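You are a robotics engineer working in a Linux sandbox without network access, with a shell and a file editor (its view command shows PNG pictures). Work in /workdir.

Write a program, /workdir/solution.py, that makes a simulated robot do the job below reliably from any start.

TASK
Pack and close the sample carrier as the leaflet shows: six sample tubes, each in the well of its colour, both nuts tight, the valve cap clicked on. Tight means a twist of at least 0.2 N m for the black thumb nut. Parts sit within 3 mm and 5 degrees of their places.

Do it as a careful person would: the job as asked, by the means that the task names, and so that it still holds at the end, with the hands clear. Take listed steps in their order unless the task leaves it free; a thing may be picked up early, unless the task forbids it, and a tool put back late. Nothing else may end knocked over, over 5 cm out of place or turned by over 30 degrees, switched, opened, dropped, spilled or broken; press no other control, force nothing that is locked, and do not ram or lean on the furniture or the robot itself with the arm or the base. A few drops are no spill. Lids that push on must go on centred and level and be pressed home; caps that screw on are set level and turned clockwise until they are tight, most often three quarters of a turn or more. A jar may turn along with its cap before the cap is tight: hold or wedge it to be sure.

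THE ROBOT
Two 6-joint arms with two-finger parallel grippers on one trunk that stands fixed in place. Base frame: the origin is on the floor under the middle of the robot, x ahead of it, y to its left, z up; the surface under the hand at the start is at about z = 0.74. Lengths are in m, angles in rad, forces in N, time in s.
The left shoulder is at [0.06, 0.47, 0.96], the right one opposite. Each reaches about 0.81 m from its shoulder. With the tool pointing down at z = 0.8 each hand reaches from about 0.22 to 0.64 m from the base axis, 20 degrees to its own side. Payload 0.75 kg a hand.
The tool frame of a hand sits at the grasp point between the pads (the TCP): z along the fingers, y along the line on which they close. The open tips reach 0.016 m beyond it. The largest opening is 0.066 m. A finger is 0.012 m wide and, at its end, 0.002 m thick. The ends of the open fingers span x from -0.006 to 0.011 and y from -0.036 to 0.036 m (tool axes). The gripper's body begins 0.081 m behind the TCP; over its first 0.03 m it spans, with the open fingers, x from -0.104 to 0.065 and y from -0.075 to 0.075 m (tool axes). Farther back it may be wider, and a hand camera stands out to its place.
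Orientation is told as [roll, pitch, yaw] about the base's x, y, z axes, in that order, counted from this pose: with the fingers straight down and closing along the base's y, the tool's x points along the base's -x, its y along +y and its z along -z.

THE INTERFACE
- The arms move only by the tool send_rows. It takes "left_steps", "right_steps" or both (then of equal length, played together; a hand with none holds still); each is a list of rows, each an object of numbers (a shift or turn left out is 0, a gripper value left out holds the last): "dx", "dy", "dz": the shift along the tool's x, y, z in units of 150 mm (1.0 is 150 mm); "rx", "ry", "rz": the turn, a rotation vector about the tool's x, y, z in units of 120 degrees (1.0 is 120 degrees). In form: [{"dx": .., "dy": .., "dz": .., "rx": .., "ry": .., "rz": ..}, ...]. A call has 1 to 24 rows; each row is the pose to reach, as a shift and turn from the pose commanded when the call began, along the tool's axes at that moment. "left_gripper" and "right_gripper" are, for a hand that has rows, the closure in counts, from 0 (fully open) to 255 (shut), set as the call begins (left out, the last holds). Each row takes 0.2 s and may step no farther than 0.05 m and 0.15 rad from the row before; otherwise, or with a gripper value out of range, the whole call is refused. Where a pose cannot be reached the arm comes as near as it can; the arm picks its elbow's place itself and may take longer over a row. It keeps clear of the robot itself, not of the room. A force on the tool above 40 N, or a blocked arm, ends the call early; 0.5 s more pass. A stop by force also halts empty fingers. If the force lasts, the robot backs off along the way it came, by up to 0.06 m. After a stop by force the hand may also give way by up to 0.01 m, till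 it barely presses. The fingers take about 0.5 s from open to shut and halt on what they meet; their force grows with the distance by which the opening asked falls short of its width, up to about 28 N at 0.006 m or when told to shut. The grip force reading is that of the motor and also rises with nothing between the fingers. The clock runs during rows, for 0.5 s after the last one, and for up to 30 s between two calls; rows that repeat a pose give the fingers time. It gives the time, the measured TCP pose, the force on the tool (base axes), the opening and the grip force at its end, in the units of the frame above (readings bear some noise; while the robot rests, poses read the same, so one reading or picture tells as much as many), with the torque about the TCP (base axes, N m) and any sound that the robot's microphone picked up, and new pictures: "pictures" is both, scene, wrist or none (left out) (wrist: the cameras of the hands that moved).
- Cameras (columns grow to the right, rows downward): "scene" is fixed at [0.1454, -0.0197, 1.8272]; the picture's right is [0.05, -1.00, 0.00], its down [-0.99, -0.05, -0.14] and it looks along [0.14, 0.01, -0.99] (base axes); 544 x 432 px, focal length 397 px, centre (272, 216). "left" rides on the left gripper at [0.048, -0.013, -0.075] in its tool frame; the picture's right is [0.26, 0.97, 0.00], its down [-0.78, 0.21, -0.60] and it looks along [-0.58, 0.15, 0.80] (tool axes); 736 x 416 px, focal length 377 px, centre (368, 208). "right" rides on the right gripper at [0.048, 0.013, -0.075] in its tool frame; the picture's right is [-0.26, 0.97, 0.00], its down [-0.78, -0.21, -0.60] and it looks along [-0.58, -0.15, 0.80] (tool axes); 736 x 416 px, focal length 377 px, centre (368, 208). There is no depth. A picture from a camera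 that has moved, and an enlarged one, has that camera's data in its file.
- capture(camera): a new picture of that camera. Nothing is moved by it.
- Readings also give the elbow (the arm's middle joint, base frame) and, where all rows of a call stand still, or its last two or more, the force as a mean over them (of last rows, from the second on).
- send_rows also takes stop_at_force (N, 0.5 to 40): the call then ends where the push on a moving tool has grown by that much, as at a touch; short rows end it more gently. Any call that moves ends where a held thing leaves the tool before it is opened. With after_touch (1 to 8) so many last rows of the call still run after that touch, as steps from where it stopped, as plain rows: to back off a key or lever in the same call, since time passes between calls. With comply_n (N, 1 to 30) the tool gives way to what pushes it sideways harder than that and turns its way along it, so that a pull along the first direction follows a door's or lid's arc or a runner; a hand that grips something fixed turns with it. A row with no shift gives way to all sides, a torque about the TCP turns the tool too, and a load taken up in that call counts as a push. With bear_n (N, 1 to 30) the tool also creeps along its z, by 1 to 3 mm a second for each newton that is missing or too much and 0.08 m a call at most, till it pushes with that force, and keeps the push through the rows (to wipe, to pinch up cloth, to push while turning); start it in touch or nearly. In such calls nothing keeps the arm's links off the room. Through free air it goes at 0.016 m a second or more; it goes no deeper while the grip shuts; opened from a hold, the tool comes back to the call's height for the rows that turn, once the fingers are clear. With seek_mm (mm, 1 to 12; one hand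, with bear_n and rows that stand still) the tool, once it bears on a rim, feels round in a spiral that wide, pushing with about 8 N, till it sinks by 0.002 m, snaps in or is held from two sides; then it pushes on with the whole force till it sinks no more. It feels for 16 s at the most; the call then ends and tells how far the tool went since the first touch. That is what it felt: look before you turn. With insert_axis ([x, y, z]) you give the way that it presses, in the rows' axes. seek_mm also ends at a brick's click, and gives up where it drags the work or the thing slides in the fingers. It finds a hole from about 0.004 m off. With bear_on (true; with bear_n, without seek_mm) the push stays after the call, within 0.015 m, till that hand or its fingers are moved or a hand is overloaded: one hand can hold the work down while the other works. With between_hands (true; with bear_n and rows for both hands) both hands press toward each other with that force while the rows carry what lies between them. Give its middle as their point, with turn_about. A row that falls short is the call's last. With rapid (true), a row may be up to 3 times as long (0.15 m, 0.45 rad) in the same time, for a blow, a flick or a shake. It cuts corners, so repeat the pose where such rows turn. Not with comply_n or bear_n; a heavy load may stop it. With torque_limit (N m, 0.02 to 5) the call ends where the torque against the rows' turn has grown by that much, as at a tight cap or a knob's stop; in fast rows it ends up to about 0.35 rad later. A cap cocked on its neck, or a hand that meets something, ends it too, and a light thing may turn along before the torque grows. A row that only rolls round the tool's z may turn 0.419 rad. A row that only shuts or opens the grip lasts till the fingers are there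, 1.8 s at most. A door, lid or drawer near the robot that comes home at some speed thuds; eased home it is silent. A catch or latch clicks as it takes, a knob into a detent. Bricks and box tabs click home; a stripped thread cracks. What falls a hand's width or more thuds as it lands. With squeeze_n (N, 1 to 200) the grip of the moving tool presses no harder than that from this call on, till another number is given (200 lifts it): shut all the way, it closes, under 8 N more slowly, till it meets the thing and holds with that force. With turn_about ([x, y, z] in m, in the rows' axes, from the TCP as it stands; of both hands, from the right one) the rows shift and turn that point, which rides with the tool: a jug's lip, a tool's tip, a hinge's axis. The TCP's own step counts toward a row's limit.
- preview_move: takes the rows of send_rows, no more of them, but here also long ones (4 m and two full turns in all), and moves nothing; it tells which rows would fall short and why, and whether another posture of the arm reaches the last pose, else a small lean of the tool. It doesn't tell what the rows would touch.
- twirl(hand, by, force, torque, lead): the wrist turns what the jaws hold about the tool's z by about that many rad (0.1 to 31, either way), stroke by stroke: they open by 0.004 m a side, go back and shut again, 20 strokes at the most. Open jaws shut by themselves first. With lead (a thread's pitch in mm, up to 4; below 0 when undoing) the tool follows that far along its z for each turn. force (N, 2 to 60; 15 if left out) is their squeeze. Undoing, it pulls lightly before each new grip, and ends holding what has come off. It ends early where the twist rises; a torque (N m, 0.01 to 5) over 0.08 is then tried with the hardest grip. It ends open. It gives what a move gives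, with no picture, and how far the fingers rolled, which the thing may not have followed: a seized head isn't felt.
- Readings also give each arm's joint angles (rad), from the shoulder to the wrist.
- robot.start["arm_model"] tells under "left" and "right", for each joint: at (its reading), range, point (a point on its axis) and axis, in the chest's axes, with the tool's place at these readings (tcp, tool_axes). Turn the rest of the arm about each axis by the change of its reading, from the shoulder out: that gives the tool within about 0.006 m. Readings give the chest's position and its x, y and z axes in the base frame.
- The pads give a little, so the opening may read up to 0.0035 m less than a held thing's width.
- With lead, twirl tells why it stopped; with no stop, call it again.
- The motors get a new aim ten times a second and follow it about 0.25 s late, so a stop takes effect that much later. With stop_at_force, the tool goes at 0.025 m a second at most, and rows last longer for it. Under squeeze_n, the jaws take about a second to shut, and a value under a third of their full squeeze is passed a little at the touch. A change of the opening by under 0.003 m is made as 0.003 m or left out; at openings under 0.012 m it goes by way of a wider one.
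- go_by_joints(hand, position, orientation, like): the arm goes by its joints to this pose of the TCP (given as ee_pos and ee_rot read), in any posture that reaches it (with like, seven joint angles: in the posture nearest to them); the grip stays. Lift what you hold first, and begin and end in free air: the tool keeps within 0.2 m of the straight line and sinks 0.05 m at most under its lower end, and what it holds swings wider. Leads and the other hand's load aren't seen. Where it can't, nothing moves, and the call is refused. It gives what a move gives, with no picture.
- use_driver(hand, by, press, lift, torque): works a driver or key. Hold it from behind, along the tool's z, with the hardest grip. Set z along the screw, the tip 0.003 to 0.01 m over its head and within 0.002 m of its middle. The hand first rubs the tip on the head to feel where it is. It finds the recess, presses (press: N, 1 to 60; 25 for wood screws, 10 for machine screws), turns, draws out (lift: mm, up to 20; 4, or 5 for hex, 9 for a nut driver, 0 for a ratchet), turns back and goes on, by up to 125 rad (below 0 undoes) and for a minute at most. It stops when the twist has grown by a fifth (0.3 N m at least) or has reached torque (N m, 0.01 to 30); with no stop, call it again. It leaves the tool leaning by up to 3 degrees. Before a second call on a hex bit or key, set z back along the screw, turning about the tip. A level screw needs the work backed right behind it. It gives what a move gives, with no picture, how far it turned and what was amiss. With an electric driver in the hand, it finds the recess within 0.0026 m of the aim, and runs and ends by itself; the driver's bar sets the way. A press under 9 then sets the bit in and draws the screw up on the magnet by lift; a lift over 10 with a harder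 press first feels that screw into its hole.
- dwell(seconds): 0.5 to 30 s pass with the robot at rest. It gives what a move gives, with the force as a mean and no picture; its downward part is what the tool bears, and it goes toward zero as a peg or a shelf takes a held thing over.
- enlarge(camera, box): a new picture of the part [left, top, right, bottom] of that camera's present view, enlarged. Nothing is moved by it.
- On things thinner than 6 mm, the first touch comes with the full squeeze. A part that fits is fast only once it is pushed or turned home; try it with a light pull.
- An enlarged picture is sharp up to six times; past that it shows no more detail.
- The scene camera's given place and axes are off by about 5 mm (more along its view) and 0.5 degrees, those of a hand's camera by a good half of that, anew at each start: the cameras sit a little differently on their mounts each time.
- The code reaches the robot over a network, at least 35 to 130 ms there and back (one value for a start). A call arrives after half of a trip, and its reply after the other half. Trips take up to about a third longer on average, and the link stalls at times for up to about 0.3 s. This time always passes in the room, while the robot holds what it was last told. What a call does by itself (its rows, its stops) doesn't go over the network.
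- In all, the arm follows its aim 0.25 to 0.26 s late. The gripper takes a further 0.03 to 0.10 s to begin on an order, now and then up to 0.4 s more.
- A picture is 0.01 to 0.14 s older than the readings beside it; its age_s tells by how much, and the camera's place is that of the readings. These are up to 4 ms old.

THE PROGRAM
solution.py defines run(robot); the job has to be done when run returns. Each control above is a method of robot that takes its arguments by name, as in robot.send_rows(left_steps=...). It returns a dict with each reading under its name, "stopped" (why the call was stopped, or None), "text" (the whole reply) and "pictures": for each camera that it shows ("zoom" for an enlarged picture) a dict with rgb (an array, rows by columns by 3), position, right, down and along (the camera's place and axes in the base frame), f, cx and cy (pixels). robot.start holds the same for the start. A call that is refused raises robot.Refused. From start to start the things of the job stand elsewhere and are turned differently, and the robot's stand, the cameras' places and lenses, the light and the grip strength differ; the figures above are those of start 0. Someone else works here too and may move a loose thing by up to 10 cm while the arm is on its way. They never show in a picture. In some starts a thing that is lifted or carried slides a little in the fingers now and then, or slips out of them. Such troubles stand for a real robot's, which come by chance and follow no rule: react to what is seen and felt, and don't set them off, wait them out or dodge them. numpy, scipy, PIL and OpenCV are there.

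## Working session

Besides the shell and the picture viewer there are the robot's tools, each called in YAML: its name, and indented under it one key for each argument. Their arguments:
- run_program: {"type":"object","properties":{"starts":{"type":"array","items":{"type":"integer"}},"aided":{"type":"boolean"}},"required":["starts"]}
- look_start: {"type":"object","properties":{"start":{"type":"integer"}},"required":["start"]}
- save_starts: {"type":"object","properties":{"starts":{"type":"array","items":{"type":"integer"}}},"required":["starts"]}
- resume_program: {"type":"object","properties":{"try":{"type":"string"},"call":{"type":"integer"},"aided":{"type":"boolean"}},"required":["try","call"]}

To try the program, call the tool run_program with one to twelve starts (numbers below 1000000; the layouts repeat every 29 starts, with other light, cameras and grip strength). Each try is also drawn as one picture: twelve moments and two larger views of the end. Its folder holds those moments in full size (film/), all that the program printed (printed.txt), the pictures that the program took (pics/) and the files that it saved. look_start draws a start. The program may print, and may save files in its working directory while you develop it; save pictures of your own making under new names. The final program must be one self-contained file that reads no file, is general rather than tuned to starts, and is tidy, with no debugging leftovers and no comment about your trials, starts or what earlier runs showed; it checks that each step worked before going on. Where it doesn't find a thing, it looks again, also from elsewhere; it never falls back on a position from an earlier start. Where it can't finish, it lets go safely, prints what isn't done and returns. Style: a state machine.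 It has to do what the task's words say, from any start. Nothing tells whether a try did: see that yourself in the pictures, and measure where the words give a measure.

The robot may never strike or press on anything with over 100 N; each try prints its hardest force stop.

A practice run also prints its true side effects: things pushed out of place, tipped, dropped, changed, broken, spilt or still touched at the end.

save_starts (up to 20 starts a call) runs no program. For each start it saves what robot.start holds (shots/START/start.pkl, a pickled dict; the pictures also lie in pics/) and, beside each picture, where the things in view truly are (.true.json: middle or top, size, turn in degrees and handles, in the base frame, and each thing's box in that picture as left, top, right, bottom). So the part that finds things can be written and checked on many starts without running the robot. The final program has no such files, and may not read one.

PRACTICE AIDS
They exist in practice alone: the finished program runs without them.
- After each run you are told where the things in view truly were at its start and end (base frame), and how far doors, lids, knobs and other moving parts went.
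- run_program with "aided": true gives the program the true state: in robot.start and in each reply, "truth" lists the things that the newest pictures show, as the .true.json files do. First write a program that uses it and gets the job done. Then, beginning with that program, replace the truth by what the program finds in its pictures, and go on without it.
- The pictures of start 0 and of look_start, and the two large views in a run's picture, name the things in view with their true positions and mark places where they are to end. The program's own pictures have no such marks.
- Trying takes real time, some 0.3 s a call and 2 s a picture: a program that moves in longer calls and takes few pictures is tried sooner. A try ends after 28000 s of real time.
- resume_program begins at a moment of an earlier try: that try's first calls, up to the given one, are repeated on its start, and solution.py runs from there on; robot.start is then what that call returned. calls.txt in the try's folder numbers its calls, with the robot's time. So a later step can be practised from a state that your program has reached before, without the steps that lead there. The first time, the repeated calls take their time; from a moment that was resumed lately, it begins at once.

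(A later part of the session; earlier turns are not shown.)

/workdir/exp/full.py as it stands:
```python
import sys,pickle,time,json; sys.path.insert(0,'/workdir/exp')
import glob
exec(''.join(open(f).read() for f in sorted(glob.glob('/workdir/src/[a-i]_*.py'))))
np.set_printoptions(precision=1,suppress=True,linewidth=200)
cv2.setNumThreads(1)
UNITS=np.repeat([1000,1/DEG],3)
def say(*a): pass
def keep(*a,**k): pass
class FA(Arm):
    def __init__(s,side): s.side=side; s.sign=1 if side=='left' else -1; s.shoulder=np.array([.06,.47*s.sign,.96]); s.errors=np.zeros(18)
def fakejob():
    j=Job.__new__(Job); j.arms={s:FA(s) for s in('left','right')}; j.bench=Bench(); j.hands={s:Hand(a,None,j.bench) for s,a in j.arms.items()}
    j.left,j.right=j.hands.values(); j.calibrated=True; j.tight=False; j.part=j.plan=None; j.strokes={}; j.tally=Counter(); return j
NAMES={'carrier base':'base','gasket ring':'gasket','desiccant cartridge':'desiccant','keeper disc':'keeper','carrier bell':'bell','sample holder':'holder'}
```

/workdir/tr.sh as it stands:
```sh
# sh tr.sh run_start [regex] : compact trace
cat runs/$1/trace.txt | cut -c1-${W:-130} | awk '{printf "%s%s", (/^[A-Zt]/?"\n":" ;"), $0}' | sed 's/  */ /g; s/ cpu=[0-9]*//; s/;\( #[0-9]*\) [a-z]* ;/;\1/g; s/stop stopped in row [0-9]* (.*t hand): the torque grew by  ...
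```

run_program:
  starts: [238,247,233,234,235,236,239,240,242,243,245,248]

```text
start 238: the program ran to its end; ended at 1629 s after 859 calls; force stops 0; side effects: none; picture: runs/034_start238/film.png
truly, at the start (base frame, m): carrier base middle [0.407, 0.098, 0.759], turned 159.0 degrees; gasket ring middle [0.237, 0.374, 0.753], turned -86.0 degrees; desiccant cartridge middle [0.197, 0.169, 0.782], turned -12.0 degrees; keeper disc middle [0.29, -0.075, 0.75], turned -90.0 degrees; carrier bell middle [0.444, 0.484, 0.801], turned -94.0 degrees; red sample tube middle [0.197, -0.174, 0.771], turned -40.0 degrees; yellow sample tube middle [0.277, -0.193, 0.771], turned -96.0 degrees; green sample tube middle [0.19, -0.032, 0.771], turned 121.0 degrees; blue sample tube middle [0.52, -0.109, 0.771], turned -92.0 degrees; white sample tube middle [0.578, -0.236, 0.771], turned 44.0 degrees; orange sample tube middle [0.528, -0.044, 0.771], turned 131.0 degrees; black thumb nut middle [0.41, 0.289, 0.747], turned 107.0 degrees; black thumb nut middle [0.497, 0.264, 0.747], turned -92.0 degrees; valve cap middle [0.207, 0.096, 0.748], turned 135.0 degrees; gasket rest middle [0.237, 0.374, 0.745], turned -86.0 degrees; purple sample tube middle [0.409, -0.181, 0.775], turned -61.0 degrees
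truly, at the end (base frame, m): carrier base middle [0.37, 0.129, 0.759], turned 151.0 degrees; gasket ring middle [0.37, 0.129, 0.758], turned -152.0 degrees; desiccant cartridge middle [0.37, 0.129, 0.799], turned -69.0 degrees; keeper disc middle [0.37, 0.128, 0.828], turned -77.0 degrees; carrier bell middle [0.37, 0.129, 0.821], turned 151.0 degrees; red sample tube middle [0.335, 0.128, 0.788], turned -108.0 degrees; yellow sample tube middle [0.353, 0.099, 0.788], turned -43.0 degrees; green sample tube middle [0.388, 0.099, 0.788], turned 23.0 degrees; black thumb nut middle [0.287, 0.175, 0.776], turned 141.0 degrees; black thumb nut middle [0.453, 0.083, 0.776], turned 170.0 degrees; valve cap middle [0.37, 0.129, 0.879], turned -96.0 degrees; gasket rest middle [0.236, 0.375, 0.745], turned -86.0 degrees; purple sample tube middle [0.409, -0.181, 0.775], turned -61.0 degrees
t=400 Setback in SEAT: the left arm did not get where it was sent
t=1629 The carrier is packed and closed.

start 247: the program ran to its end; ended at 1664 s after 825 calls; force stops 0; side effects: none; picture: runs/034_start247/film.png
truly, at the start (base frame, m): carrier base middle [0.55, 0.14, 0.759], turned -90.0 degrees; gasket ring middle [0.411, 0.418, 0.753], turned -101.0 degrees; desiccant cartridge middle [0.684, 0.062, 0.782], turned -16.0 degrees; keeper disc middle [0.389, -0.209, 0.75], turned -155.0 degrees; carrier bell middle [0.589, 0.453, 0.801], turned -88.0 degrees; red sample tube middle [0.489, -0.068, 0.771], turned -168.0 degrees; yellow sample tube middle [0.365, 0.161, 0.771], turned -126.0 degrees; green sample tube middle [0.677, 0.141, 0.771], turned 17.0 degrees; blue sample tube middle [0.42, -0.047, 0.771], turned -3.0 degrees; white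 sample tube middle [0.494, -0.128, 0.771], turned 44.0 degrees; orange sample tube middle [0.558, -0.254, 0.771], turned 33.0 degrees; black thumb nut middle [0.436, 0.076, 0.747], turned -100.0 degrees; black thumb nut middle [0.389, 0.222, 0.747], turned 18.0 degrees; valve cap middle [0.334, -0.089, 0.748], turned -158.0 degrees; purple sample tube middle [0.559, -0.181, 0.775], turned -61.0 degrees; sample holder middle [0.585, -0.115, 0.749], turned -90.0 degrees
truly, at the end (base frame, m): carrier base middle [0.572, 0.342, 0.759], turned -101.0 degrees; gasket ring middle [0.572, 0.342, 0.758], turned -168.0 degrees; desiccant cartridge middle [0.572, 0.342, 0.799], turned -110.0 degrees; keeper disc middle [0.572, 0.341, 0.828], turned -136.0 degrees; carrier bell middle [0.572, 0.341, 0.821], turned -101.0 degrees; red sample tube middle [0.584, 0.308, 0.788], turned -138.0 degrees; yellow sample tube middle [0.607, 0.335, 0.788], turned -111.0 degrees; green sample tube middle [0.595, 0.368, 0.788], turned 34.0 degrees; blue sample tube middle [0.561, 0.375, 0.788], turned 12.0 degrees; white sample tube middle [0.538, 0.348, 0.788], turned 136.0 degrees; orange sample tube middle [0.549, 0.315, 0.788], turned 79.0 degrees; black thumb nut middle [0.554, 0.249, 0.776], turned -111.0 degrees; black thumb nut middle [0.59, 0.435, 0.776], turned 26.0 degrees; valve cap middle [0.572, 0.341, 0.879], turned -117.0 degrees; gasket rest middle [0.408, 0.418, 0.745], turned -99.0 degrees
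t=1664 The carrier is packed and closed.

start 233: the program ran to its end; ended at 1729 s after 1014 calls; force stops 0; side effects: none; picture: runs/034_start233/film.png
truly, at the start (base frame, m): carrier base middle [0.45, 0.09, 0.759], turned -90.0 degrees; gasket ring middle [0.32, 0.331, 0.753], turned -91.0 degrees; desiccant cartridge middle [0.328, 0.009, 0.782], turned -124.0 degrees; keeper disc middle [0.352, -0.314, 0.75], turned -60.0 degrees; carrier bell middle [0.499, 0.374, 0.801], turned -108.0 degrees; red sample tube middle [0.372, -0.204, 0.771], turned -45.0 degrees; green sample tube middle [0.58, 0.004, 0.771], turned 167.0 degrees; blue sample tube middle [0.578, -0.057, 0.771], turned -19.0 degrees; white sample tube middle [0.652, -0.137, 0.771], turned -172.0 degrees; orange sample tube middle [0.59, -0.195, 0.771], turned 143.0 degrees; black thumb nut middle [0.304, 0.092, 0.747], turned -165.0 degrees; black thumb nut middle [0.312, 0.455, 0.747], turned -119.0 degrees; valve cap middle [0.233, 0.134, 0.748], turned -162.0 degrees; purple sample tube middle [0.459, -0.231, 0.775], turned -61.0 degrees; gasket rest middle [0.32, 0.331, 0.745], turned -91.0 degrees; sample holder middle [0.485, -0.165, 0.749], turned -90.0 degrees
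truly, at the end (base frame, m): carrier base middle [0.447, 0.09, 0.759], turned -88.0 degrees; gasket ring middle [0.447, 0.089, 0.758], turned -93.0 degrees; desiccant cartridge middle [0.448, 0.09, 0.799], turned -91.0 degrees; keeper disc middle [0.447, 0.09, 0.828], turned -16.0 degrees; carrier bell middle [0.448, 0.089, 0.822], turned -88.0 degrees; green sample tube middle [0.463, 0.121, 0.788], turned 125.0 degrees; blue sample tube middle [0.428, 0.119, 0.788], turned 4.0 degrees; white sample tube middle [0.412, 0.088, 0.788], turned 77.0 degrees; black thumb nut middle [0.451, -0.005, 0.776], turned 5.0 degrees; black thumb nut middle [0.443, 0.184, 0.776], turned 109.0 degrees; valve cap middle [0.448, 0.089, 0.879], turned -42.0 degrees; gasket rest middle [0.318, 0.334, 0.745], turned -92.0 degrees; purple sample tube middle [0.459, -0.231, 0.775], turned -61.0 degrees
t=902 Setback in PICK: the second nut is not where it was seen
t=1101 Setback in SET_NUT: the second nut does not go onto its stud
t=1729 The carrier is packed and closed.

start 234: the program ran to its end; ended at 1473 s after 724 calls; force stops 0; side effects: none; picture: runs/034_start234/film.png
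truly, at the start (base frame, m): carrier base middle [0.438, 0.201, 0.759], turned -96.0 degrees; gasket ring middle [0.337, 0.475, 0.753], turned -78.0 degrees; desiccant cartridge middle [0.579, 0.136, 0.782], turned -150.0 degrees; keeper disc middle [0.328, -0.059, 0.75], turned -90.0 degrees; carrier bell middle [0.509, 0.46, 0.801], turned -96.0 degrees; red sample tube middle [0.414, -0.047, 0.771], turned 127.0 degrees; yellow sample tube middle [0.538, -0.202, 0.771], turned 164.0 degrees; green sample tube middle [0.365, -0.142, 0.771], turned 139.0 degrees; blue sample tube middle [0.556, 0.283, 0.771], turned 38.0 degrees; white sample tube middle [0.414, 0.044, 0.771], turned 122.0 degrees; orange sample tube middle [0.567, -0.258, 0.771], turned 122.0 degrees; black thumb nut middle [0.248, 0.302, 0.747], turned 139.0 degrees; black thumb nut middle [0.26, 0.048, 0.747], turned -140.0 degrees; valve cap middle [0.48, 0.052, 0.748], turned 25.0 degrees; purple sample tube middle [0.459, -0.131, 0.775], turned -61.0 degrees; sample holder middle [0.485, -0.065, 0.749], turned -90.0 degrees
truly, at the end (base frame, m): carrier base middle [0.435, 0.202, 0.759], turned -95.0 degrees; gasket ring middle [0.435, 0.202, 0.758], turned -123.0 degrees; desiccant cartridge middle [0.435, 0.202, 0.799], turned -159.0 degrees; keeper disc middle [0.435, 0.202, 0.829], turned -61.0 degrees; carrier bell middle [0.435, 0.201, 0.821], turned -95.0 degrees; red sample tube middle [0.45, 0.17, 0.788], turned -173.0 degrees; green sample tube middle [0.455, 0.231, 0.788], turned -180.0 degrees; blue sample tube middle [0.42, 0.234, 0.788], turned 39.0 degrees; white sample tube middle [0.4, 0.205, 0.788], turned 134.0 degrees; black thumb nut middle [0.443, 0.296,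 0.776], turned -72.0 degrees; valve cap middle [0.435, 0.201, 0.879], turned 35.0 degrees; gasket rest middle [0.333, 0.476, 0.745], turned -81.0 degrees
t=1473 The carrier is packed and closed.

start 235: the program ran to its end; ended at 1352 s after 859 calls; force stops 3, the hardest at 40 N; side effects: none; picture: runs/034_start235/film.png
truly, at the start (base frame, m): carrier base middle [0.476, 0.185, 0.759], turned -105.0 degrees; gasket ring middle [0.351, 0.457, 0.753], turned -98.0 degrees; desiccant cartridge middle [0.642, -0.129, 0.782], turned -60.0 degrees; keeper disc middle [0.394, -0.037, 0.75], turned -79.0 degrees; carrier bell middle [0.534, 0.474, 0.801], turned -81.0 degrees; red sample tube middle [0.645, 0.062, 0.771], turned 11.0 degrees; yellow sample tube middle [0.603, -0.214, 0.771], turned -95.0 degrees; green sample tube middle [0.644, 0.126, 0.771], turned 101.0 degrees; blue sample tube middle [0.439, -0.161, 0.771], turned 168.0 degrees; white sample tube middle [0.295, 0.111, 0.771], turned -173.0 degrees; orange sample tube middle [0.385, -0.167, 0.771], turned -171.0 degrees; black thumb nut middle [0.402, 0.347, 0.747], turned -27.0 degrees; black thumb nut middle [0.613, 0.308, 0.747], turned 118.0 degrees; valve cap middle [0.351, 0.086, 0.748], turned -152.0 degrees; purple sample tube middle [0.509, -0.131, 0.775], turned -61.0 degrees; sample holder middle [0.535, -0.065, 0.749], turned -90.0 degrees
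truly, at the end (base frame, m): carrier base middle [0.427, 0.221, 0.759], turned -66.0 degrees; gasket ring middle [0.427, 0.221, 0.758], turned -60.0 degrees; desiccant cartridge middle [0.427, 0.22, 0.799], turned 22.0 degrees; keeper disc middle [0.426, 0.22, 0.829], turned 2.0 degrees; carrier bell middle [0.427, 0.22, 0.821], turned -66.0 degrees; red sample tube middle [0.455, 0.2, 0.788], turned -27.0 degrees; yellow sample tube middle [0.459, 0.235, 0.788], turned -12.0 degrees; green sample tube middle [0.43, 0.255, 0.788], turned 106.0 degrees; blue sample tube middle [0.398, 0.241, 0.788], turned -51.0 degrees; white sample tube middle [0.395, 0.206, 0.788], turned -116.0 degrees; orange sample tube middle [0.423, 0.185, 0.788], turned -93.0 degrees; black thumb nut middle [0.388, 0.307, 0.777], turned 37.0 degrees; black thumb nut middle [0.486, 0.109, 0.752], turned -140.0 degrees; gasket rest middle [0.348, 0.459, 0.745], turned -100.0 degrees
t=576 Setback in PICK: the keeper is not where it was seen
t=962 Setback in SET_NUT: stopped in row 1 (left hand): the held thing left the tool; the commanded pose is now the measured one
t=1054 Setback in TIGHTEN: the second nut is not on its stud
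t=1110 Setback in TIGHTEN: stopped in row 24 (left hand): the force on the tool passed its limit at 40 N (the readings are from after the stop); the commanded pose is now the measured one
t=1111 Setback in RECOVER: stopped in row 1 (left hand): the force on the tool passed its limit at 40 N (the readings are from after the stop); the commanded pose is now the measured one
t=1227 Setback in TIGHTEN: the first nut is not on its stud
t=1282 Setback in TIGHTEN: the second nut is not on its stud
t=1340 Setback in TIGHTEN: the second nut is not on its stud
t=1340 Giving up: too many setbacks
t=1352 Not done: the valve cap is not packed, the nuts are not tight

start 236: the program ran to its end; ended at 1518 s after 798 calls; force stops 0; side effects: none; picture: runs/034_start236/film.png
truly, at the start (base frame, m): carrier base middle [0.5, 0.04, 0.759], turned -90.0 degrees; gasket ring middle [0.392, 0.327, 0.753], turned -75.0 degrees; desiccant cartridge middle [0.62, -0.058, 0.782], turned -136.0 degrees; keeper disc middle [0.401, -0.317, 0.75], turned -108.0 degrees; carrier bell middle [0.566, 0.34, 0.801], turned -85.0 degrees; red sample tube middle [0.503, -0.419, 0.771], turned 94.0 degrees; yellow sample tube middle [0.525, -0.145, 0.771], turned 22.0 degrees; green sample tube middle [0.707, -0.319, 0.771], turned 151.0 degrees; blue sample tube middle [0.372, 0.027, 0.771], turned -153.0 degrees; white sample tube middle [0.303, -0.194, 0.771], turned 57.0 degrees; orange sample tube middle [0.368, -0.182, 0.771], turned 174.0 degrees; black thumb nut middle [0.363, 0.105, 0.747], turned -7.0 degrees; black thumb nut middle [0.292, 0.196, 0.747], turned -123.0 degrees; valve cap middle [0.359, -0.084, 0.748], turned -154.0 degrees; purple sample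 tube middle [0.559, -0.256, 0.775], turned -64.0 degrees; gasket rest middle [0.392, 0.327, 0.745], turned -75.0 degrees
truly, at the end (base frame, m): carrier base middle [0.498, 0.04, 0.759], turned -89.0 degrees; gasket ring middle [0.499, 0.04, 0.758], turned -39.0 degrees; keeper disc middle [0.498, 0.039, 0.829], turned -8.0 degrees; carrier bell middle [0.499, 0.039, 0.822], turned -89.0 degrees; red sample tube middle [0.516, 0.01, 0.788], turned 154.0 degrees; blue sample tube middle [0.481, 0.07, 0.788], turned -142.0 degrees; white sample tube middle [0.463, 0.039, 0.788], turned 99.0 degrees; orange sample tube middle [0.481, 0.009, 0.788], turned -154.0 degrees; black thumb nut middle [0.5, -0.055, 0.776], turned -177.0 degrees; black thumb nut middle [0.497, 0.135, 0.776], turned -69.0 degrees; valve cap middle [0.499, 0.039, 0.879], turned -135.0 degrees; gasket rest middle [0.392, 0.328, 0.745], turned -75.0 degrees
t=1518 The carrier is packed and closed.

start 239: the program ran to its end; ended at 1577 s after 796 calls; force stops 0; side effects: none; picture: runs/034_start239/film.png
truly, at the start (base frame, m): carrier base middle [0.455, 0.162, 0.759], turned -91.0 degrees; gasket ring middle [0.304, 0.369, 0.753], turned -72.0 degrees; desiccant cartridge middle [0.314, 0.045, 0.782], turned 43.0 degrees; keeper disc middle [0.329, -0.078, 0.75], turned 10.0 degrees; carrier bell middle [0.502, 0.465, 0.801], turned -72.0 degrees; red sample tube middle [0.267, 0.141, 0.771], turned 61.0 degrees; yellow sample tube middle [0.568, -0.262, 0.771], turned 41.0 degrees; green sample tube middle [0.581, -0.105, 0.771], turned 173.0 degrees; blue sample tube middle [0.553, 0.012, 0.771], turned 2.0 degrees; white sample tube middle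 [0.323, -0.169, 0.771], turned -4.0 degrees; orange sample tube middle [0.586, 0.146, 0.771], turned 177.0 degrees; black thumb nut middle [0.586, 0.209, 0.747], turned 39.0 degrees; black thumb nut middle [0.319, 0.181, 0.747], turned 170.0 degrees; valve cap middle [0.248, 0.205, 0.748], turned 6.0 degrees; purple sample tube middle [0.459, -0.181, 0.775], turned -61.0 degrees; sample holder middle [0.485, -0.115, 0.749], turned -90.0 degrees
truly, at the end (base frame, m): carrier base middle [0.449, 0.162, 0.759], turned -93.0 degrees; gasket ring middle [0.449, 0.163, 0.758], turned -51.0 degrees; desiccant cartridge middle [0.449, 0.163, 0.799], turned 70.0 degrees; keeper disc middle [0.449, 0.162, 0.828], turned 27.0 degrees; carrier bell middle [0.449, 0.163, 0.822], turned -93.0 degrees; green sample tube middle [0.468, 0.192, 0.788], turned -119.0 degrees; blue sample tube middle [0.433, 0.193, 0.788], turned -31.0 degrees; white sample tube middle [0.414, 0.164, 0.788], turned -36.0 degrees; orange sample tube middle [0.43, 0.133, 0.788], turned 172.0 degrees; black thumb nut middle [0.444, 0.068, 0.776], turned 12.0 degrees; black thumb nut middle [0.453, 0.257, 0.776], turned -172.0 degrees; valve cap middle [0.449, 0.163, 0.879], turned 6.0 degrees; gasket rest middle [0.302, 0.375, 0.745], turned -70.0 degrees; purple sample tube middle [0.459, -0.181, 0.775], turned -61.0 degrees
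t=173 Setback in SEAT: stopped in row 5 (left hand): the held thing left the tool; the commanded pose is now the measured one
t=1577 The carrier is packed and closed.

start 240: the program ran to its end; ended at 1527 s after 833 calls; force stops 0; side effects: none; picture: runs/034_start240/film.png
truly, at the start (base frame, m): carrier base middle [0.446, 0.071, 0.759], turned -88.0 degrees; gasket ring middle [0.313, 0.285, 0.753], turned -74.0 degrees; desiccant cartridge middle [0.38, -0.249, 0.782], turned 60.0 degrees; keeper disc middle [0.285, -0.182, 0.75], turned 29.0 degrees; carrier bell middle [0.494, 0.366, 0.801], turned -104.0 degrees; red sample tube middle [0.667, -0.227, 0.771], turned 50.0 degrees; yellow sample tube middle [0.654, -0.142, 0.771], turned -39.0 degrees; green sample tube middle [0.557, 0.194, 0.771], turned -172.0 degrees; blue sample tube middle [0.559, -0.335, 0.771], turned -61.0 degrees; white sample tube middle [0.585, 0.053, 0.771], turned -156.0 degrees; orange sample tube middle [0.553, -0.142, 0.771], turned 123.0 degrees; black thumb nut middle [0.331, 0.076, 0.747], turned -97.0 degrees; black thumb nut middle [0.312, 0.176, 0.747], turned -107.0 degrees; valve cap middle [0.286, 0.036, 0.748], turned -48.0 degrees; gasket rest middle [0.313, 0.285, 0.745], turned -74.0 degrees; purple sample tube middle [0.459, -0.231, 0.775], turned -61.0 degrees
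truly, at the end (base frame, m): carrier base middle [0.445, 0.072, 0.759], turned -88.0 degrees; gasket ring middle [0.446, 0.071, 0.758], turned -83.0 degrees; desiccant cartridge middle [0.445, 0.071, 0.799], turned 118.0 degrees; keeper disc middle [0.445, 0.071, 0.829], turned 68.0 degrees; carrier bell middle [0.446, 0.071, 0.822], turned -89.0 degrees; yellow sample tube middle [0.48, 0.073, 0.788], turned 8.0 degrees; green sample tube middle [0.462, 0.102, 0.788], turned 177.0 degrees; blue sample tube middle [0.427, 0.101, 0.788], turned 27.0 degrees; white sample tube middle [0.411, 0.07, 0.788], turned -136.0 degrees; black thumb nut middle [0.448, -0.023, 0.776], turned 135.0 degrees; black thumb nut middle [0.443, 0.167, 0.776], turned 15.0 degrees; valve cap middle [0.446, 0.071, 0.879], turned -38.0 degrees; gasket rest middle [0.312, 0.285, 0.745], turned -74.0 degrees; purple sample tube middle [0.459, -0.231, 0.775], turned -61.0 degrees
t=619 Setback in PICK: the keeper is not where it was seen
t=1527 The carrier is packed and closed.

start 242: the program ran to its end; ended at 1656 s after 833 calls; force stops 0; side effects: none; picture: runs/034_start242/film.png
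truly, at the start (base frame, m): carrier base middle [0.461, 0.262, 0.759], turned -94.0 degrees; gasket ring middle [0.328, 0.465, 0.753], turned -90.0 degrees; desiccant cartridge middle [0.404, 0.05, 0.782], turned -19.0 degrees; keeper disc middle [0.289, 0.116, 0.75], turned -47.0 degrees; carrier bell middle [0.507, 0.594, 0.801], turned -82.0 degrees; red sample tube middle [0.636, -0.095, 0.771], turned -166.0 degrees; yellow sample tube middle [0.356, -0.084, 0.771], turned 74.0 degrees; green sample tube middle [0.542, 0.444, 0.771], turned -82.0 degrees; blue sample tube middle [0.355, 0.265, 0.771], turned -88.0 degrees; white sample tube middle [0.488, -0.117, 0.771], turned -139.0 degrees; orange sample tube middle [0.587, 0.059, 0.771], turned 6.0 degrees; black thumb nut middle [0.294, 0.32, 0.747], turned -128.0 degrees; black thumb nut middle [0.589, 0.199, 0.747], turned -120.0 degrees; valve cap middle [0.391, 0.097, 0.748], turned 25.0 degrees; purple sample tube middle [0.459, -0.031, 0.775], turned -61.0 degrees; sample holder middle [0.485, 0.035, 0.749], turned -90.0 degrees
truly, at the end (base frame, m): carrier base middle [0.461, 0.264, 0.759], turned -92.0 degrees; gasket ring middle [0.461, 0.265, 0.758], turned -102.0 degrees; desiccant cartridge middle [0.461, 0.264, 0.799], turned 11.0 degrees; keeper disc middle [0.461, 0.264, 0.829], turned -17.0 degrees; carrier bell middle [0.461, 0.264, 0.821], turned -92.0 degrees; red sample tube middle [0.477, 0.233, 0.788], turned -156.0 degrees; blue sample tube middle [0.444, 0.295, 0.788], turned -77.0 degrees; white sample tube middle [0.426, 0.265, 0.788], turned -148.0 degrees; orange sample tube middle [0.442, 0.235, 0.788], turned -19.0 degrees; black thumb nut middle [0.465, 0.359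, 0.776], turned 8.0 degrees; black thumb nut middle [0.457, 0.169, 0.776], turned -152.0 degrees; valve cap middle [0.461, 0.264, 0.879], turned 45.0 degrees; gasket rest middle [0.326, 0.463, 0.745], turned -91.0 degrees
t=1656 The carrier is packed and closed.

start 243: the program ran to its end; ended at 1630 s after 894 calls; force stops 0; side effects: none; picture: runs/034_start243/film.png
truly, at the start (base frame, m): carrier base middle [0.496, 0.062, 0.759], turned -89.0 degrees; gasket ring middle [0.342, 0.298, 0.753], turned -88.0 degrees; desiccant cartridge middle [0.313, -0.064, 0.782], turned 88.0 degrees; keeper disc middle [0.338, -0.219, 0.75], turned 104.0 degrees; carrier bell middle [0.634, 0.362, 0.801], turned -16.0 degrees; red sample tube middle [0.686, -0.244, 0.771], turned 44.0 degrees; yellow sample tube middle [0.396, -0.095, 0.771], turned -172.0 degrees; green sample tube middle [0.434, -0.152, 0.771], turned 34.0 degrees; blue sample tube middle [0.531, -0.087, 0.771], turned 64.0 degrees; white sample tube middle [0.651, -0.147, 0.771], turned -74.0 degrees; orange sample tube middle [0.446, -0.221, 0.771], turned -178.0 degrees; black thumb nut middle [0.31, 0.185, 0.747], turned -57.0 degrees; black thumb nut middle [0.339, 0.132, 0.747], turned -135.0 degrees; valve cap middle [0.358, 0.067, 0.748], turned 90.0 degrees; purple sample tube middle [0.509, -0.281, 0.775], turned -61.0 degrees; sample holder middle [0.535, -0.215, 0.749], turned -90.0 degrees
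truly, at the end (base frame, m): carrier base middle [0.494, 0.062, 0.759], turned -87.0 degrees; gasket ring middle [0.494, 0.062, 0.758], turned -141.0 degrees; desiccant cartridge middle [0.494, 0.062, 0.799], turned 120.0 degrees; keeper disc middle [0.494, 0.062, 0.828], turned 132.0 degrees; carrier bell middle [0.494, 0.061, 0.821], turned -87.0 degrees; yellow sample tube middle [0.529, 0.063, 0.788], turned -150.0 degrees; green sample tube middle [0.51, 0.093, 0.788], turned 96.0 degrees; blue sample tube middle [0.475, 0.092, 0.788], turned 57.0 degrees; white sample tube middle [0.459, 0.06, 0.788], turned -41.0 degrees; orange sample tube middle [0.478, 0.031, 0.788], turned -127.0 degrees; black thumb nut middle [0.489, 0.157, 0.776], turned -51.0 degrees; black thumb nut middle [0.499, -0.033, 0.776], turned 67.0 degrees; valve cap middle [0.494, 0.061, 0.879], turned 79.0 degrees; gasket rest middle [0.338, 0.3, 0.745], turned -84.0 degrees; purple sample tube middle [0.509, -0.281, 0.775], turned -61.0 degrees
t=641 Setback in SHIFT: the keeper is not where it was seen
t=1630 The carrier is packed and closed.

start 245: the program ran to its end; ended at 1552 s after 844 calls; force stops 0; side effects: none; picture: runs/034_start245/film.png
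truly, at the start (base frame, m): carrier base middle [0.45, 0.14, 0.759], turned -90.0 degrees; gasket ring middle [0.318, 0.385, 0.753], turned -91.0 degrees; desiccant cartridge middle [0.331, 0.082, 0.782], turned 95.0 degrees; keeper disc middle [0.316, -0.115, 0.75], turned -123.0 degrees; carrier bell middle [0.515, 0.487, 0.801], turned -177.0 degrees; red sample tube middle [0.633, -0.215, 0.771], turned -90.0 degrees; yellow sample tube middle [0.559, 0.226, 0.771], turned -124.0 degrees; green sample tube middle [0.318, 0.001, 0.771], turned 164.0 degrees; blue sample tube middle [0.573, 0.144, 0.771], turned 8.0 degrees; white sample tube middle [0.579, 0.039, 0.771], turned 44.0 degrees; orange sample tube middle [0.588, -0.02, 0.771], turned -24.0 degrees; black thumb nut middle [0.32, 0.147, 0.747], turned -118.0 degrees; black thumb nut middle [0.458, 0.334, 0.747], turned -119.0 degrees; valve cap middle [0.52, 0.305, 0.748], turned 40.0 degrees; gasket rest middle [0.318, 0.385, 0.745], turned -91.0 degrees; purple sample tube middle [0.459, -0.181, 0.775], turned -61.0 degrees
truly, at the end (base frame, m): carrier base middle [0.443, 0.137, 0.759], turned -85.0 degrees; desiccant cartridge middle [0.443, 0.137, 0.799], turned 131.0 degrees; keeper disc middle [0.443, 0.137, 0.828], turned -118.0 degrees; carrier bell middle [0.444, 0.136, 0.822], turned 95.0 degrees; red sample tube middle [0.463, 0.109, 0.788], turned -84.0 degrees; yellow sample tube middle [0.478, 0.14, 0.788], turned -129.0 degrees; blue sample tube middle [0.423, 0.166, 0.788], turned 13.0 degrees; white sample tube middle [0.408, 0.134, 0.788], turned 158.0 degrees; orange sample tube middle [0.428, 0.105, 0.788], turned -56.0 degrees; black thumb nut middle [0.451, 0.042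, 0.776], turned 33.0 degrees; valve cap middle [0.444, 0.136, 0.879], turned 23.0 degrees; gasket rest middle [0.317, 0.387, 0.745], turned -92.0 degrees; purple sample tube middle [0.459, -0.181, 0.775], turned -61.0 degrees
t=1388 Setback in PICK: the valve cap is not where it was seen
t=1552 The carrier is packed and closed.

start 248: the program ran to its end; ended at 1619 s after 837 calls; force stops 0; side effects: none; picture: runs/034_start248/film.png
truly, at the start (base frame, m): carrier base middle [0.45, 0.14, 0.759], turned -90.0 degrees; gasket ring middle [0.299, 0.358, 0.753], turned -88.0 degrees; desiccant cartridge middle [0.59, 0.085, 0.782], turned 149.0 degrees; keeper disc middle [0.294, 0.112, 0.75], turned 173.0 degrees; carrier bell middle [0.482, 0.432, 0.801], turned -95.0 degrees; red sample tube middle [0.326, -0.085, 0.771], turned 76.0 degrees; yellow sample tube middle [0.63, -0.084, 0.771], turned 76.0 degrees; green sample tube middle [0.303, -0.017, 0.771], turned 175.0 degrees; blue sample tube middle [0.565, -0.035, 0.771], turned 93.0 degrees; white sample tube middle [0.629, -0.173, 0.771], turned 29.0 degrees; orange sample tube middle [0.534, -0.248, 0.771], turned 35.0 degrees; black thumb nut middle [0.294, 0.207, 0.747], turned -161.0 degrees; black thumb nut middle [0.581, 0.139, 0.747], turned -73.0 degrees; valve cap middle [0.342, 0.269, 0.748], turned -119.0 degrees; purple sample tube middle [0.459, -0.181, 0.775], turned -61.0 degrees; sample holder middle [0.485, -0.115, 0.749], turned -90.0 degrees
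truly, at the end (base frame, m): carrier base middle [0.441, 0.137, 0.759], turned -88.0 degrees; gasket ring middle [0.441, 0.137, 0.758], turned -137.0 degrees; desiccant cartridge middle [0.442, 0.137, 0.799], turned 170.0 degrees; keeper disc middle [0.441, 0.137, 0.829], turned -164.0 degrees; carrier bell middle [0.442, 0.136, 0.822], turned -88.0 degrees; red sample tube middle [0.46, 0.108, 0.788], turned 108.0 degrees; green sample tube middle [0.458, 0.168, 0.788], turned -133.0 degrees; blue sample tube middle [0.422, 0.167, 0.788], turned 165.0 degrees; white sample tube middle [0.407, 0.136, 0.788], turned -178.0 degrees; black thumb nut middle [0.438, 0.232, 0.776], turned -98.0 degrees; black thumb nut middle [0.445, 0.042, 0.776], turned 62.0 degrees; valve cap middle [0.442, 0.136, 0.879], turned -78.0 degrees; gasket rest middle [0.294, 0.355, 0.745], turned -85.0 degrees; purple sample tube middle [0.459, -0.181, 0.775], turned -61.0 degrees
t=1619 The carrier is packed and closed.
```

```bash
cd /workdir; W=200 sh tr.sh 034_start235 | tail -32 | cut -c1-900; echo; echo ---233; W=200 sh tr.sh 034_start233 'nut|Setback' | cut -c1-1100 | head -24
```

```text
RECOVER second nut t=962 call=555
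SURVEY second nut t=970 call=559 ; survey {} secondnut:570,294 valvecap:344,90 base:466,192 holder:530,-57 purple:511,-123 gasketrest:340,461
CHOOSE second nut t=1006 call=595 ; strokes ('left', array([ 5., 60.])) ; plan (True, 'left', 10, np.float64(1.8))
PICK second nut t=1006 call=595 ; #214 locate [ 1.1 -1.1 -1.1] 0.79 60 ; #215 locate [ 0.2 1.5 -3.4] 0.72 60 ; settle 1 1.59 ; gap 23.90 [ 1.7 -0.8 0.5 -0.2 -0.3 0. ]
SET_NUT second nut t=1030 call=609 ; #217 hold [ 0.6 1.2 -0.9 0.8 -0.7 -0. ] 0.42 38 ; #218 carrier [ 0.1 -0.4 -0.4 -0.1 0. -0.1] 0.89 107 ; stud [ 0.1 -1.1 -0. ] 0.71 ; settle 3 0.79 ; on [-1.1 -1.4 3.7]
CHOOSE second nut t=1048 call=620
TIGHTEN second nut t=1048 call=620 ; #221 nut
Setback in TIGHTEN: the second nut is not on its stud
RECOVER second nut t=1054 call=625
SURVEY second nut t=1066 call=631 ; survey {'base': 0.58} valvecap:344,90 base:772,248 holder:530,-57 purple:511,-123 gasketrest:340,461
CHOOSE second nut t=1102 call=667
TIGHTEN second nut t=1102 call=667 ; FT [ 9.5 -5. -0.4] [ 7. 0. -1.] [-0.4 -0.2 -0.7] [1. 3. 3.] 0.10 0.00
Setback in TIGHTEN: stopped in row 24 (left hand): the force on the tool passed its limit at 40 N (the readings are from after the stop); the commanded pose is now the measured one
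RECOVER second nut t=1110 call=669 ; FT [13. -6.7 -0.2] [ 3. 4. -8.] [-1.1 -0.4 -0.2] [ 1. 1. -2.] 0.00 0.00
Setback in RECOVER: stopped in row 1 (left hand): the force on the tool passed its limit at 40 N (the readings are from after the stop); the commanded pose is now the measured one
RECOVER second nut t=1111 call=670 ; FT [ 8.8 -4.1 -2.7] [ 8. 4. -3.] [-1.1 -0.3 -0.6] [ 3. 2. -2.] 0.10 0.00
SURVEY second nut t=1119 call=673 ; survey {'base': 0.55} valvecap:344,90 base:474,189 holder:531,-57 purple:511,-123 gasketrest:340,461 ; survey {'base': 0.6} valvecap:344,89 base:469,192 holder:530,-57 purple:510,-122 gasketrest:340,461
CHOOSE second nut t=1193 call=745
TIGHTEN second nut t=1193 call=745 ; #279 nut second nut [-9.8 -4.1 -2.8] 0.42 ; slipped 60.00 ; #280 nut
Setback in TIGHTEN: the first nut is not on its stud
RECOVER second nut t=1227 call=760
SURVEY second nut t=1236 call=765 ; survey {} valvecap:344,90 base:418,225 holder:531,-57 purple:511,-123 gasketrest:340,461
CHOOSE second nut t=1272 call=801
TIGHTEN second nut t=1272 call=801 ; #301 nut
Setback in TIGHTEN: the second nut is not on its stud
RECOVER second nut t=1282 call=806
SURVEY second nut t=1294 call=812 ; survey {} valvecap:344,90 base:418,225 holder:531,-57 purple:511,-123 gasketrest:340,461
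CHOOSE second nut t=1330 call=848
TIGHTEN second nut t=1330 call=848 ; #322 nut
Setback in TIGHTEN: the second nut is not on its stud
Giving up: too many setbacks
Not done: the valve cap is not packed, the nuts are not tight

---233
SURVEY t=102 call=56 ; survey {} gasket:311,332 red:367,-202 yellow:584,88 green:573,7 blue:572,-54 white:647,-133 orange:585,-192 desiccant:321,10 keeper:348,-313 bell:488,376 firstnut:296,93 secondnut:301,455 valvecap:2
PICK first nut t=656 call=431 ; #165 locate [-0.2 0.3 0. ] 0.96 60 ; #166 locate [-0. 0.1 -0.5] 0.82 60 ; settle 1 0.70 ; gap 23.80 [ 0.4 -0.8 -0.4 -0.3 -0.2 0.2]
SET_NUT first nut t=682 call=446 ; #168 hold [-0.2 -0.1 -0.1 -0.5 -0.1 -0. ] 0.72 43 ; #169 carrier [-1.6 0.6 -0.5 0.5 -0.2 -0.1] 0.92 51 ; stud [0. 0. 0.] 0.00 ; settle 0 0.27 ; on [-0.5 0.4 5. ]
CHOOSE first nut t=696 call=454
RUN_DOWN first nut t=696 call=454 ; strokes ('left', array([ 5., 60.])) ; #172 nut first nut [ 0.2 0.5 -0.2] 0.96
CHOOSE first nut t=883 call=518 ; strokes ('right', array([15., 60.])) ; plan (True, 'right', 20, np.float64(0.9))
PICK second nut t=883 call=518 ; #175 locate [0.8 0.2 0.1] 0.98 60 ; #176 locate [2. 1.8 0. ] 0.00 60
Setback in PICK: the second nut is not where it was seen
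RECOVER second nut t=902 call=529
SURVEY second nut t=914 call=535 ; survey {'base': 0.58} secondnut:285,163 valvecap:225,134 base:439,90 holder:479,-162 purple:458,-230 gasketrest:311,332 ; survey {'base': 0.57} secondnut:285,163 valvecap:225,134 base:439,90 holder:479,-162 purple:457,-229 gasketrest:311,332 ; survey {'base': 0.58} secondnut:285,163 valvecap:225,134 base:439,90 holder:479,-162 purple:454,-228 gasketrest:311,332
CHOOSE second nut t=1028 call=643 ; strokes ('right', array([15., 60.])) ; plan (True, 'right', 30, np.float64(2.2))
PICK second nut t=1028 call=643 ; #229 locate [ 0.6 0.6 -0. ] 0.98 60 ; #230 locate [-0.4 -0.3 0.4] 0.89 60 ; settle 1 0.72 ; gap 25.00 [ 1.5 0.4 0.1 0.2 0. -0. ]
SET_NUT second nut t=1052 call=657 ; #232 hold [ 0.4 0.5 -0.1 1.2 -1.1 0. ] 0.89 39 ; #233 carrier [ 0.1 1.4 -0.8 0.3 -0.1 -1. ] 0.33 51 ; stud [ 0. -0.8 -0. ] 0.17 ; settle 1 0.61 ; on [2.4 0.9 8.6] ; #234 hold [ 0.1 0.2 -0.1 0.2 -0.1 0. ] 0.88 39 ; #235 carrier [ 0.2 1.9 -0.9 0.3 -0.1 -0.3] 0.21 54 ; stud [ 0. -0.2 -0. ] 0.22 ; settle 2 0.48 ; on [3.6 0.6 8.5] ; #236 hold [ 0.1 0.1 -0.1 0.1 -0.1 0. ] 0.88 39 ; #237 carrier [-0.3 2.3 -1. 0.2 -0.1 -0.2] 0.25 52 ; stud [ 0.2 -0.1 -0. ] 0.18 ; settle 2 0.63 ; on [2.8 2.2 8.3] ; #238 hold [ 0. 0. -0. 0. 0. 0.] 0.89 39 ; #239 carrier [ 0. 1.9 -1.1 0.3 -0.1 -0.2] 0.24 55 ; stud [ 0.2 -0.1 0. ] 0.14 ; settle 2 0.71 ; on [1.8 2.7 8.7]
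Setback in SET_NUT: the second nut does not go onto its stud
RECOVER second nut t=1101 call=688 ; #241 hold [-0.1 -0.2 0.2 0. -0.2 0. ] 0.84 39 ; put down [-1.2 2.7 0.7]
SURVEY second nut t=1122 call=700 ; survey {'base': 0.58} secondnut:311,42 valvecap:226,134 base:439,90 holder:479,-162 purple:454,-228 gasketrest:311,332 ; survey {'base': 0.57} secondnut:311,42 valvecap:225,134 base:439,90 holder:479,-162 purple:454,-228 gasketrest:311,332 ; survey {'base': 0.58} secondnut:311,42 valvecap:225,134 base:439,90 holder:479,-162 purple:454,-228 gasketrest:311,332
CHOOSE second nut t=1234 call=808 ; strokes ('right', array([15., 60.])) ; plan (True, 'right', 20, np.float64(0.7))
PICK second nut t=1234 call=808 ; #293 locate [ 0.5 0.3 -0.2] 0.95 60 ; #294 locate [-0.4 -0.4 0.5] 0.97 60 ; gap 24.20 [ 1.1 -1.5 -1.2 0.1 0. -0.4]
SET_NUT second nut t=1256 call=820 ; #296 hold [ 0.7 1. 0.8 0.4 -0.1 -0. ] 1.00 39 ; #297 carrier [ 0.7 0.5 -1. 0.4 -0.1 -1.8] 0.30 75 ; stud [ 0.5 -0.2 -0. ] 0.08 ; settle 3 0.32 ; on [1.3 1.6 8.9] ; #298 hold [ 0.1 0.1 -0.1 0.1 -0.1 -0. ] 0.96 39 ; #299 carrier [ 1.9 -1.8 -0.6 0.3 -0.1 -3.5] 0.38 78 ; stud [-1.1 0.1 0. ] 0.44 ; settle 1 0.59 ; on [-0.4 -0. 5.8]
CHOOSE second nut t=1284 call=838
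TIGHTEN second nut t=1284 call=838 ; #302 nut second nut [ 0. -0. 0.2] 0.95 ; FT [ 0.4 -0.7 0. ] [1. 0. 2.] [-4.8 -3.9 -1.2] [ -5. -26. -24.] 0.00 28.90 ; TQ 16.36 24.20 ; bout [(np.float64(0.001085880775459902), True), (np.float64(0.28554162549492723), True)]
CHOOSE second nut t=1685 call=986 ; plan (True, 'left', 0, np.float64(1.3))
```

```bash
cd /workdir; echo ---238; W=200 sh tr.sh 034_start238 | grep -B3 -A6 Setback | cut -c1-700; echo ---239;  W=200 sh tr.sh 034_start239 | grep -B3 -A8 Setback | cut -c1-700
```

```text
---238
CHOOSE white tube t=367 call=229 ; plan (True, 'left', 20, np.float64(1.9))
PICK green tube t=367 call=229 ; #94 locate [-0.7 -0.6 0.6] 0.63 61 ; #95 locate [-0.5 0.1 0.5] 0.50 52 ; settle 5 5.31 ; gap 21.40 [ 4.4 2.6 6.2 0.3 -0.1 -0.1]
SEAT green tube t=391 call=246
Setback in SEAT: the left arm did not get where it was sent
RECOVER green tube t=400 call=249 ; #98 hold [ 0.2 -2.4 -0.3 -2.2 0.2 -0. ] 0.66 60 ; put down [-1.1 0.9 0.2]
SURVEY green tube t=421 call=261 ; survey {'desiccant': 0.57} red:192,-174 yellow:271,-193 green:248,50 desiccant:196,170 keeper:284,-75 bell:438,484 firstnut:491,264 secondnut:404,288 valvecap:202,96 base:401,98 holder:430,-121 purp ; survey {'desiccant': 0.59} red:192,-173 yellow:271,-193 green:248,50 desiccant:193,174 keeper:284,-75 bell:438,484 firstnut:491,263 secondnut:404,288 valvecap:202,95 base:401,98 holder:430,-114 purp
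CHOOSE green tube t=500 call=333 ; plan (True, 'left', 0, np.float64(0.7))
PICK green tube t=500 call=333 ; #134 locate [0.4 0.6 0.7] 0.83 116 ; #135 locate [-0.5 -0.2 0.3] 0.80 112 ; gap 21.40 [ 0.8 0.8 -0.5 -0. 0.2 -0.1]
SEAT green tube t=518 call=343 ; #137 base left [-0.4 -0.1 0.2 -0.2 -0.1 -0.1] 0.92 206 ; #138 hold [-0.1 -0.1 -0.5 0.1 0.4 -1.3] 0.71 74 ; settle 1 0.46 ; entering [ 0.1 -0.7 3.3] ; rubbed [ 0.4 -0.1 0.8] ; home [ 0.4 -0.1 2.7]
CHECK green tube t=538 call=354 ; #140 CHECK [ 0.3 -0.9 0.2 -0.9 -0.8 -0. ] 0.59 112
---239
CHOOSE t=149 call=95 ; plan (True, 'left', 0, np.float64(0.9))
PICK gasket t=149 call=95 ; #46 locate [-0.3 -0.3 0.7] 0.90 148 ; #47 locate [ 0.2 0.1 -0.3] 0.80 84 ; gap 6.80 [-1.7 -1.3 -0.5 -0.2 0. -0.1]
SEAT gasket t=171 call=107 ; FT [-1.9 1.5 0.9] [-5. -5. 3.] [0.2 0.6 0.7] [-11. 6. -3.] 0.00 0.10
Setback in SEAT: stopped in row 5 (left hand): the held thing left the tool; the commanded pose is now the measured one
RECOVER gasket t=173 call=108
SURVEY gasket t=183 call=112 ; survey {} gasket:278,343 red:265,143 yellow:567,-258 green:580,-101 blue:552,14 white:322,-166 orange:584,149 desiccant:313,47 keeper:328,-75 bell:500,468 firstnut:584,212 secondnut:318,183 valvecap
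CHOOSE gasket t=219 call=148 ; plan (True, 'left', 0, np.float64(1.0))
PICK gasket t=219 call=148 ; #69 locate [-2.1 4.4 1.8] 0.35 142 ; #70 locate [ 2.7 -6. 0.6] 0.64 35 ; gap 6.80 [ 0. 1.4 -1.1 0. -0.2 -0.3]
SEAT gasket t=245 call=160 ; #72 base right [-0.2 -0.4 -0.8 0.1 -0. 0. ] 0.91 574 ; #73 base left [-0.2 0.1 -0.1 0.1 0.1 -0.1] 1.00 202 ; #74 #75 hold ; hold [-3.2 4.2 0. 4.5 0.2 -4.4] 0.87 191 ; settle 1 0.58
PRESS_GASKET gasket t=260 call=170 ; #77 gasket [ 0. 0.2 15.8] 0.31 153.64 0.67 80
CHOOSE gasket t=269 call=175 ; plan (True, 'left', 20, np.float64(0.6))
PICK orange tube t=269 call=175 ; #80 locate [ 0. -0.4 0.2] 0.81 116 ; #81 locate [-0.2 0.1 -0.2] 0.86 107 ; gap 21.50 [ 1.7 0.8 -0.2 -0. -0.2 0. ]
```

```bash
cd /workdir; W=200 sh tr.sh 034_start235 | grep -B12 -A3 'Setback in SET_NUT' | cut -c1-700; cd exp; python3 show.py 034_start235 "i>=185 and i<225 and tag not in ('survey',) or i in (279,280,301)" 4 16
```

```text
CHOOSE keeper t=658 call=427 ; plan (True, 'left', 10, np.float64(0.7))
PICK bell t=658 call=427 ; #170 locate [-0.3 0.4 -0.1] 0.75 433 ; #171 locate [-0.3 0.2 0.2] 0.69 236 ; gap 27.40 [-0. -0.1 -0.1 0.1 -0. -0. ]
SEAT bell t=683 call=441 ; #173 base right [-0.1 -0.6 -0.7 -0.1 -0.1 0. ] 0.90 124 ; #174 base left [0. 0. 0. 0. 0. 0.] 0.00 0 ; #175 #176 hold ; hold [ 0.2 -1.3 0.3 -0.6 -0.1 -0.1] 0.48 614 ; settle 2 0.47 ; entering [-0.6 0.1 -0.1] ; home [ 0.4 -0.6 2.9]
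CHECK bell t=701 call=453 ; #178 CHECK [-0.1 -0.5 -1.2 0.1 0. -0.3] 0.56 292
CHOOSE bell t=701 call=454 ; plan (True, 'left', 0, np.float64(0.9))
PICK first nut t=701 call=454 ; #181 locate [ 0.1 0.7 -0.2] 0.98 60 ; #182 locate [-0.1 -0.2 -0.4] 0.93 60 ; gap 23.90 [ 0.6 1. -0.9 -0. -0.3 -0.3]
SET_NUT first nut t=722 call=468 ; #184 hold [ 0.7 -0.2 0.2 -0.3 -0.8 -0. ] 0.83 38 ; #185 carrier [-0.1 0.7 -0.9 0.5 -0. -0.2] 0.88 75 ; stud [0. 0. 0.] 0.00 ; settle 2 0.28 ; on [-0.4 0.1 4.7]
CHOOSE first nut t=740 call=478
RUN_DOWN first nut t=740 call=478 ; strokes ('left', array([ 5., 60.])) ; #188 nut first nut [-0.2 -0. -0.6] 0.94
CHOOSE first nut t=942 call=541 ; strokes ('left', array([ 5., 60.])) ; plan (True, 'left', 20, np.float64(1.2))
PICK second nut t=942 call=541 ; #191 locate [ 0.3 0.5 -0.4] 0.97 60 ; #192 locate [-0.1 0.1 -0.2] 0.95 60 ; gap 23.90 [-1.4 -0.1 -1. 0. 0.2 -0.3]
SET_NUT second nut t=961 call=554 ; FT [-4. 1.4 1.6] [ 1. -5. 1.] [-0.4 -0.5 1.2] [-2. -1. 1.] 25.80 0.10
Setback in SET_NUT: stopped in row 1 (left hand): the held thing left the tool; the commanded pose is now the measured one
RECOVER second nut t=962 call=555
SURVEY second nut t=970 call=559 ; survey {} secondnut:570,294 valvecap:344,90 base:466,192 holder:530,-57 purple:511,-123 gasketrest:340,461
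CHOOSE second nut t=1006 call=595 ; strokes ('left', array([ 5., 60.])) ; plan (True, 'left', 10, np.float64(1.8))
12
```

View /workdir/v/a.png

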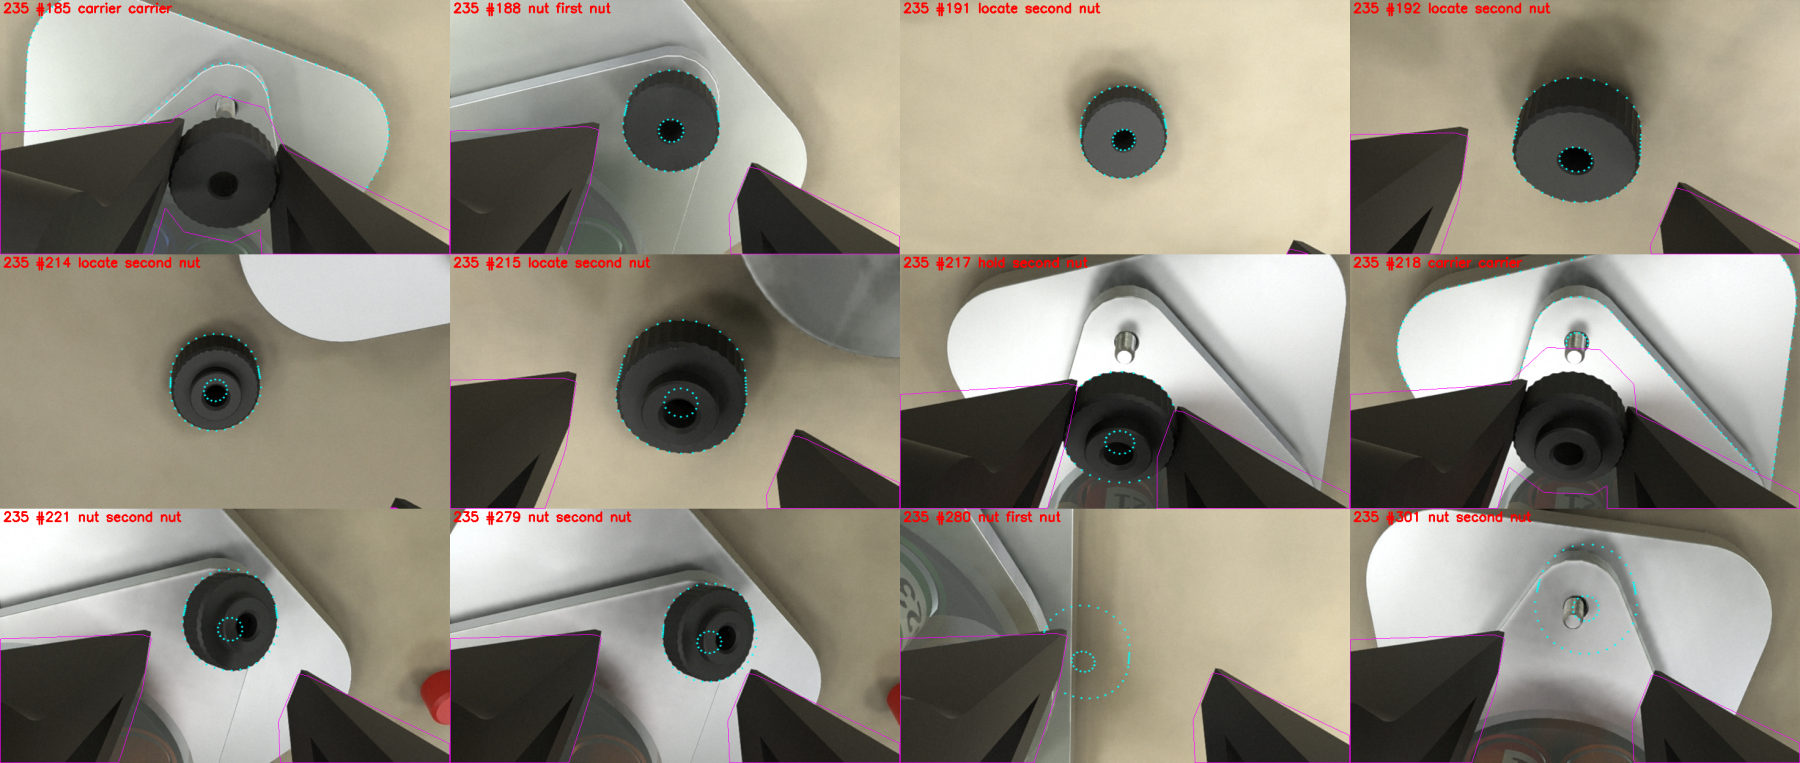

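```bash
cd /workdir; grep -l 'left the tool' runs/*/printed.txt runs/*/trace.txt 2>/dev/null | cut -d/ -f2 | sort -u | tr '\n' ' '; echo; for f in $(grep -l 'Setback.*left the tool' runs/*/trace.txt); do echo $f; grep -B8 'Setback.*left the tool' $f | grep -E '^[A-Z]' | tail -2 | cut -c1-100; done; ls runs | wc -l; cd exp; python3 show.py 034_start233 "tag=='carrier' or i==302" 3 9
```

```text
014_start0 015_start0 016_start2 021_start7 022_start7 024_start7 031_start193 032_start218 033_start218 034_start235 034_start239 
runs/031_start193/trace.txt
PICK bell t=707 call=416 cpu=107
Setback in PICK: stopped in row 5 (left hand): the held thing left the tool; the commanded pose is n
runs/034_start235/trace.txt
SET_NUT second nut t=961 call=554 cpu=50
Setback in SET_NUT: stopped in row 1 (left hand): the held thing left the tool; the commanded pose i
runs/034_start239/trace.txt
SEAT gasket t=171 call=107 cpu=13
Setback in SEAT: stopped in row 5 (left hand): the held thing left the tool; the commanded pose is n
97
8
```

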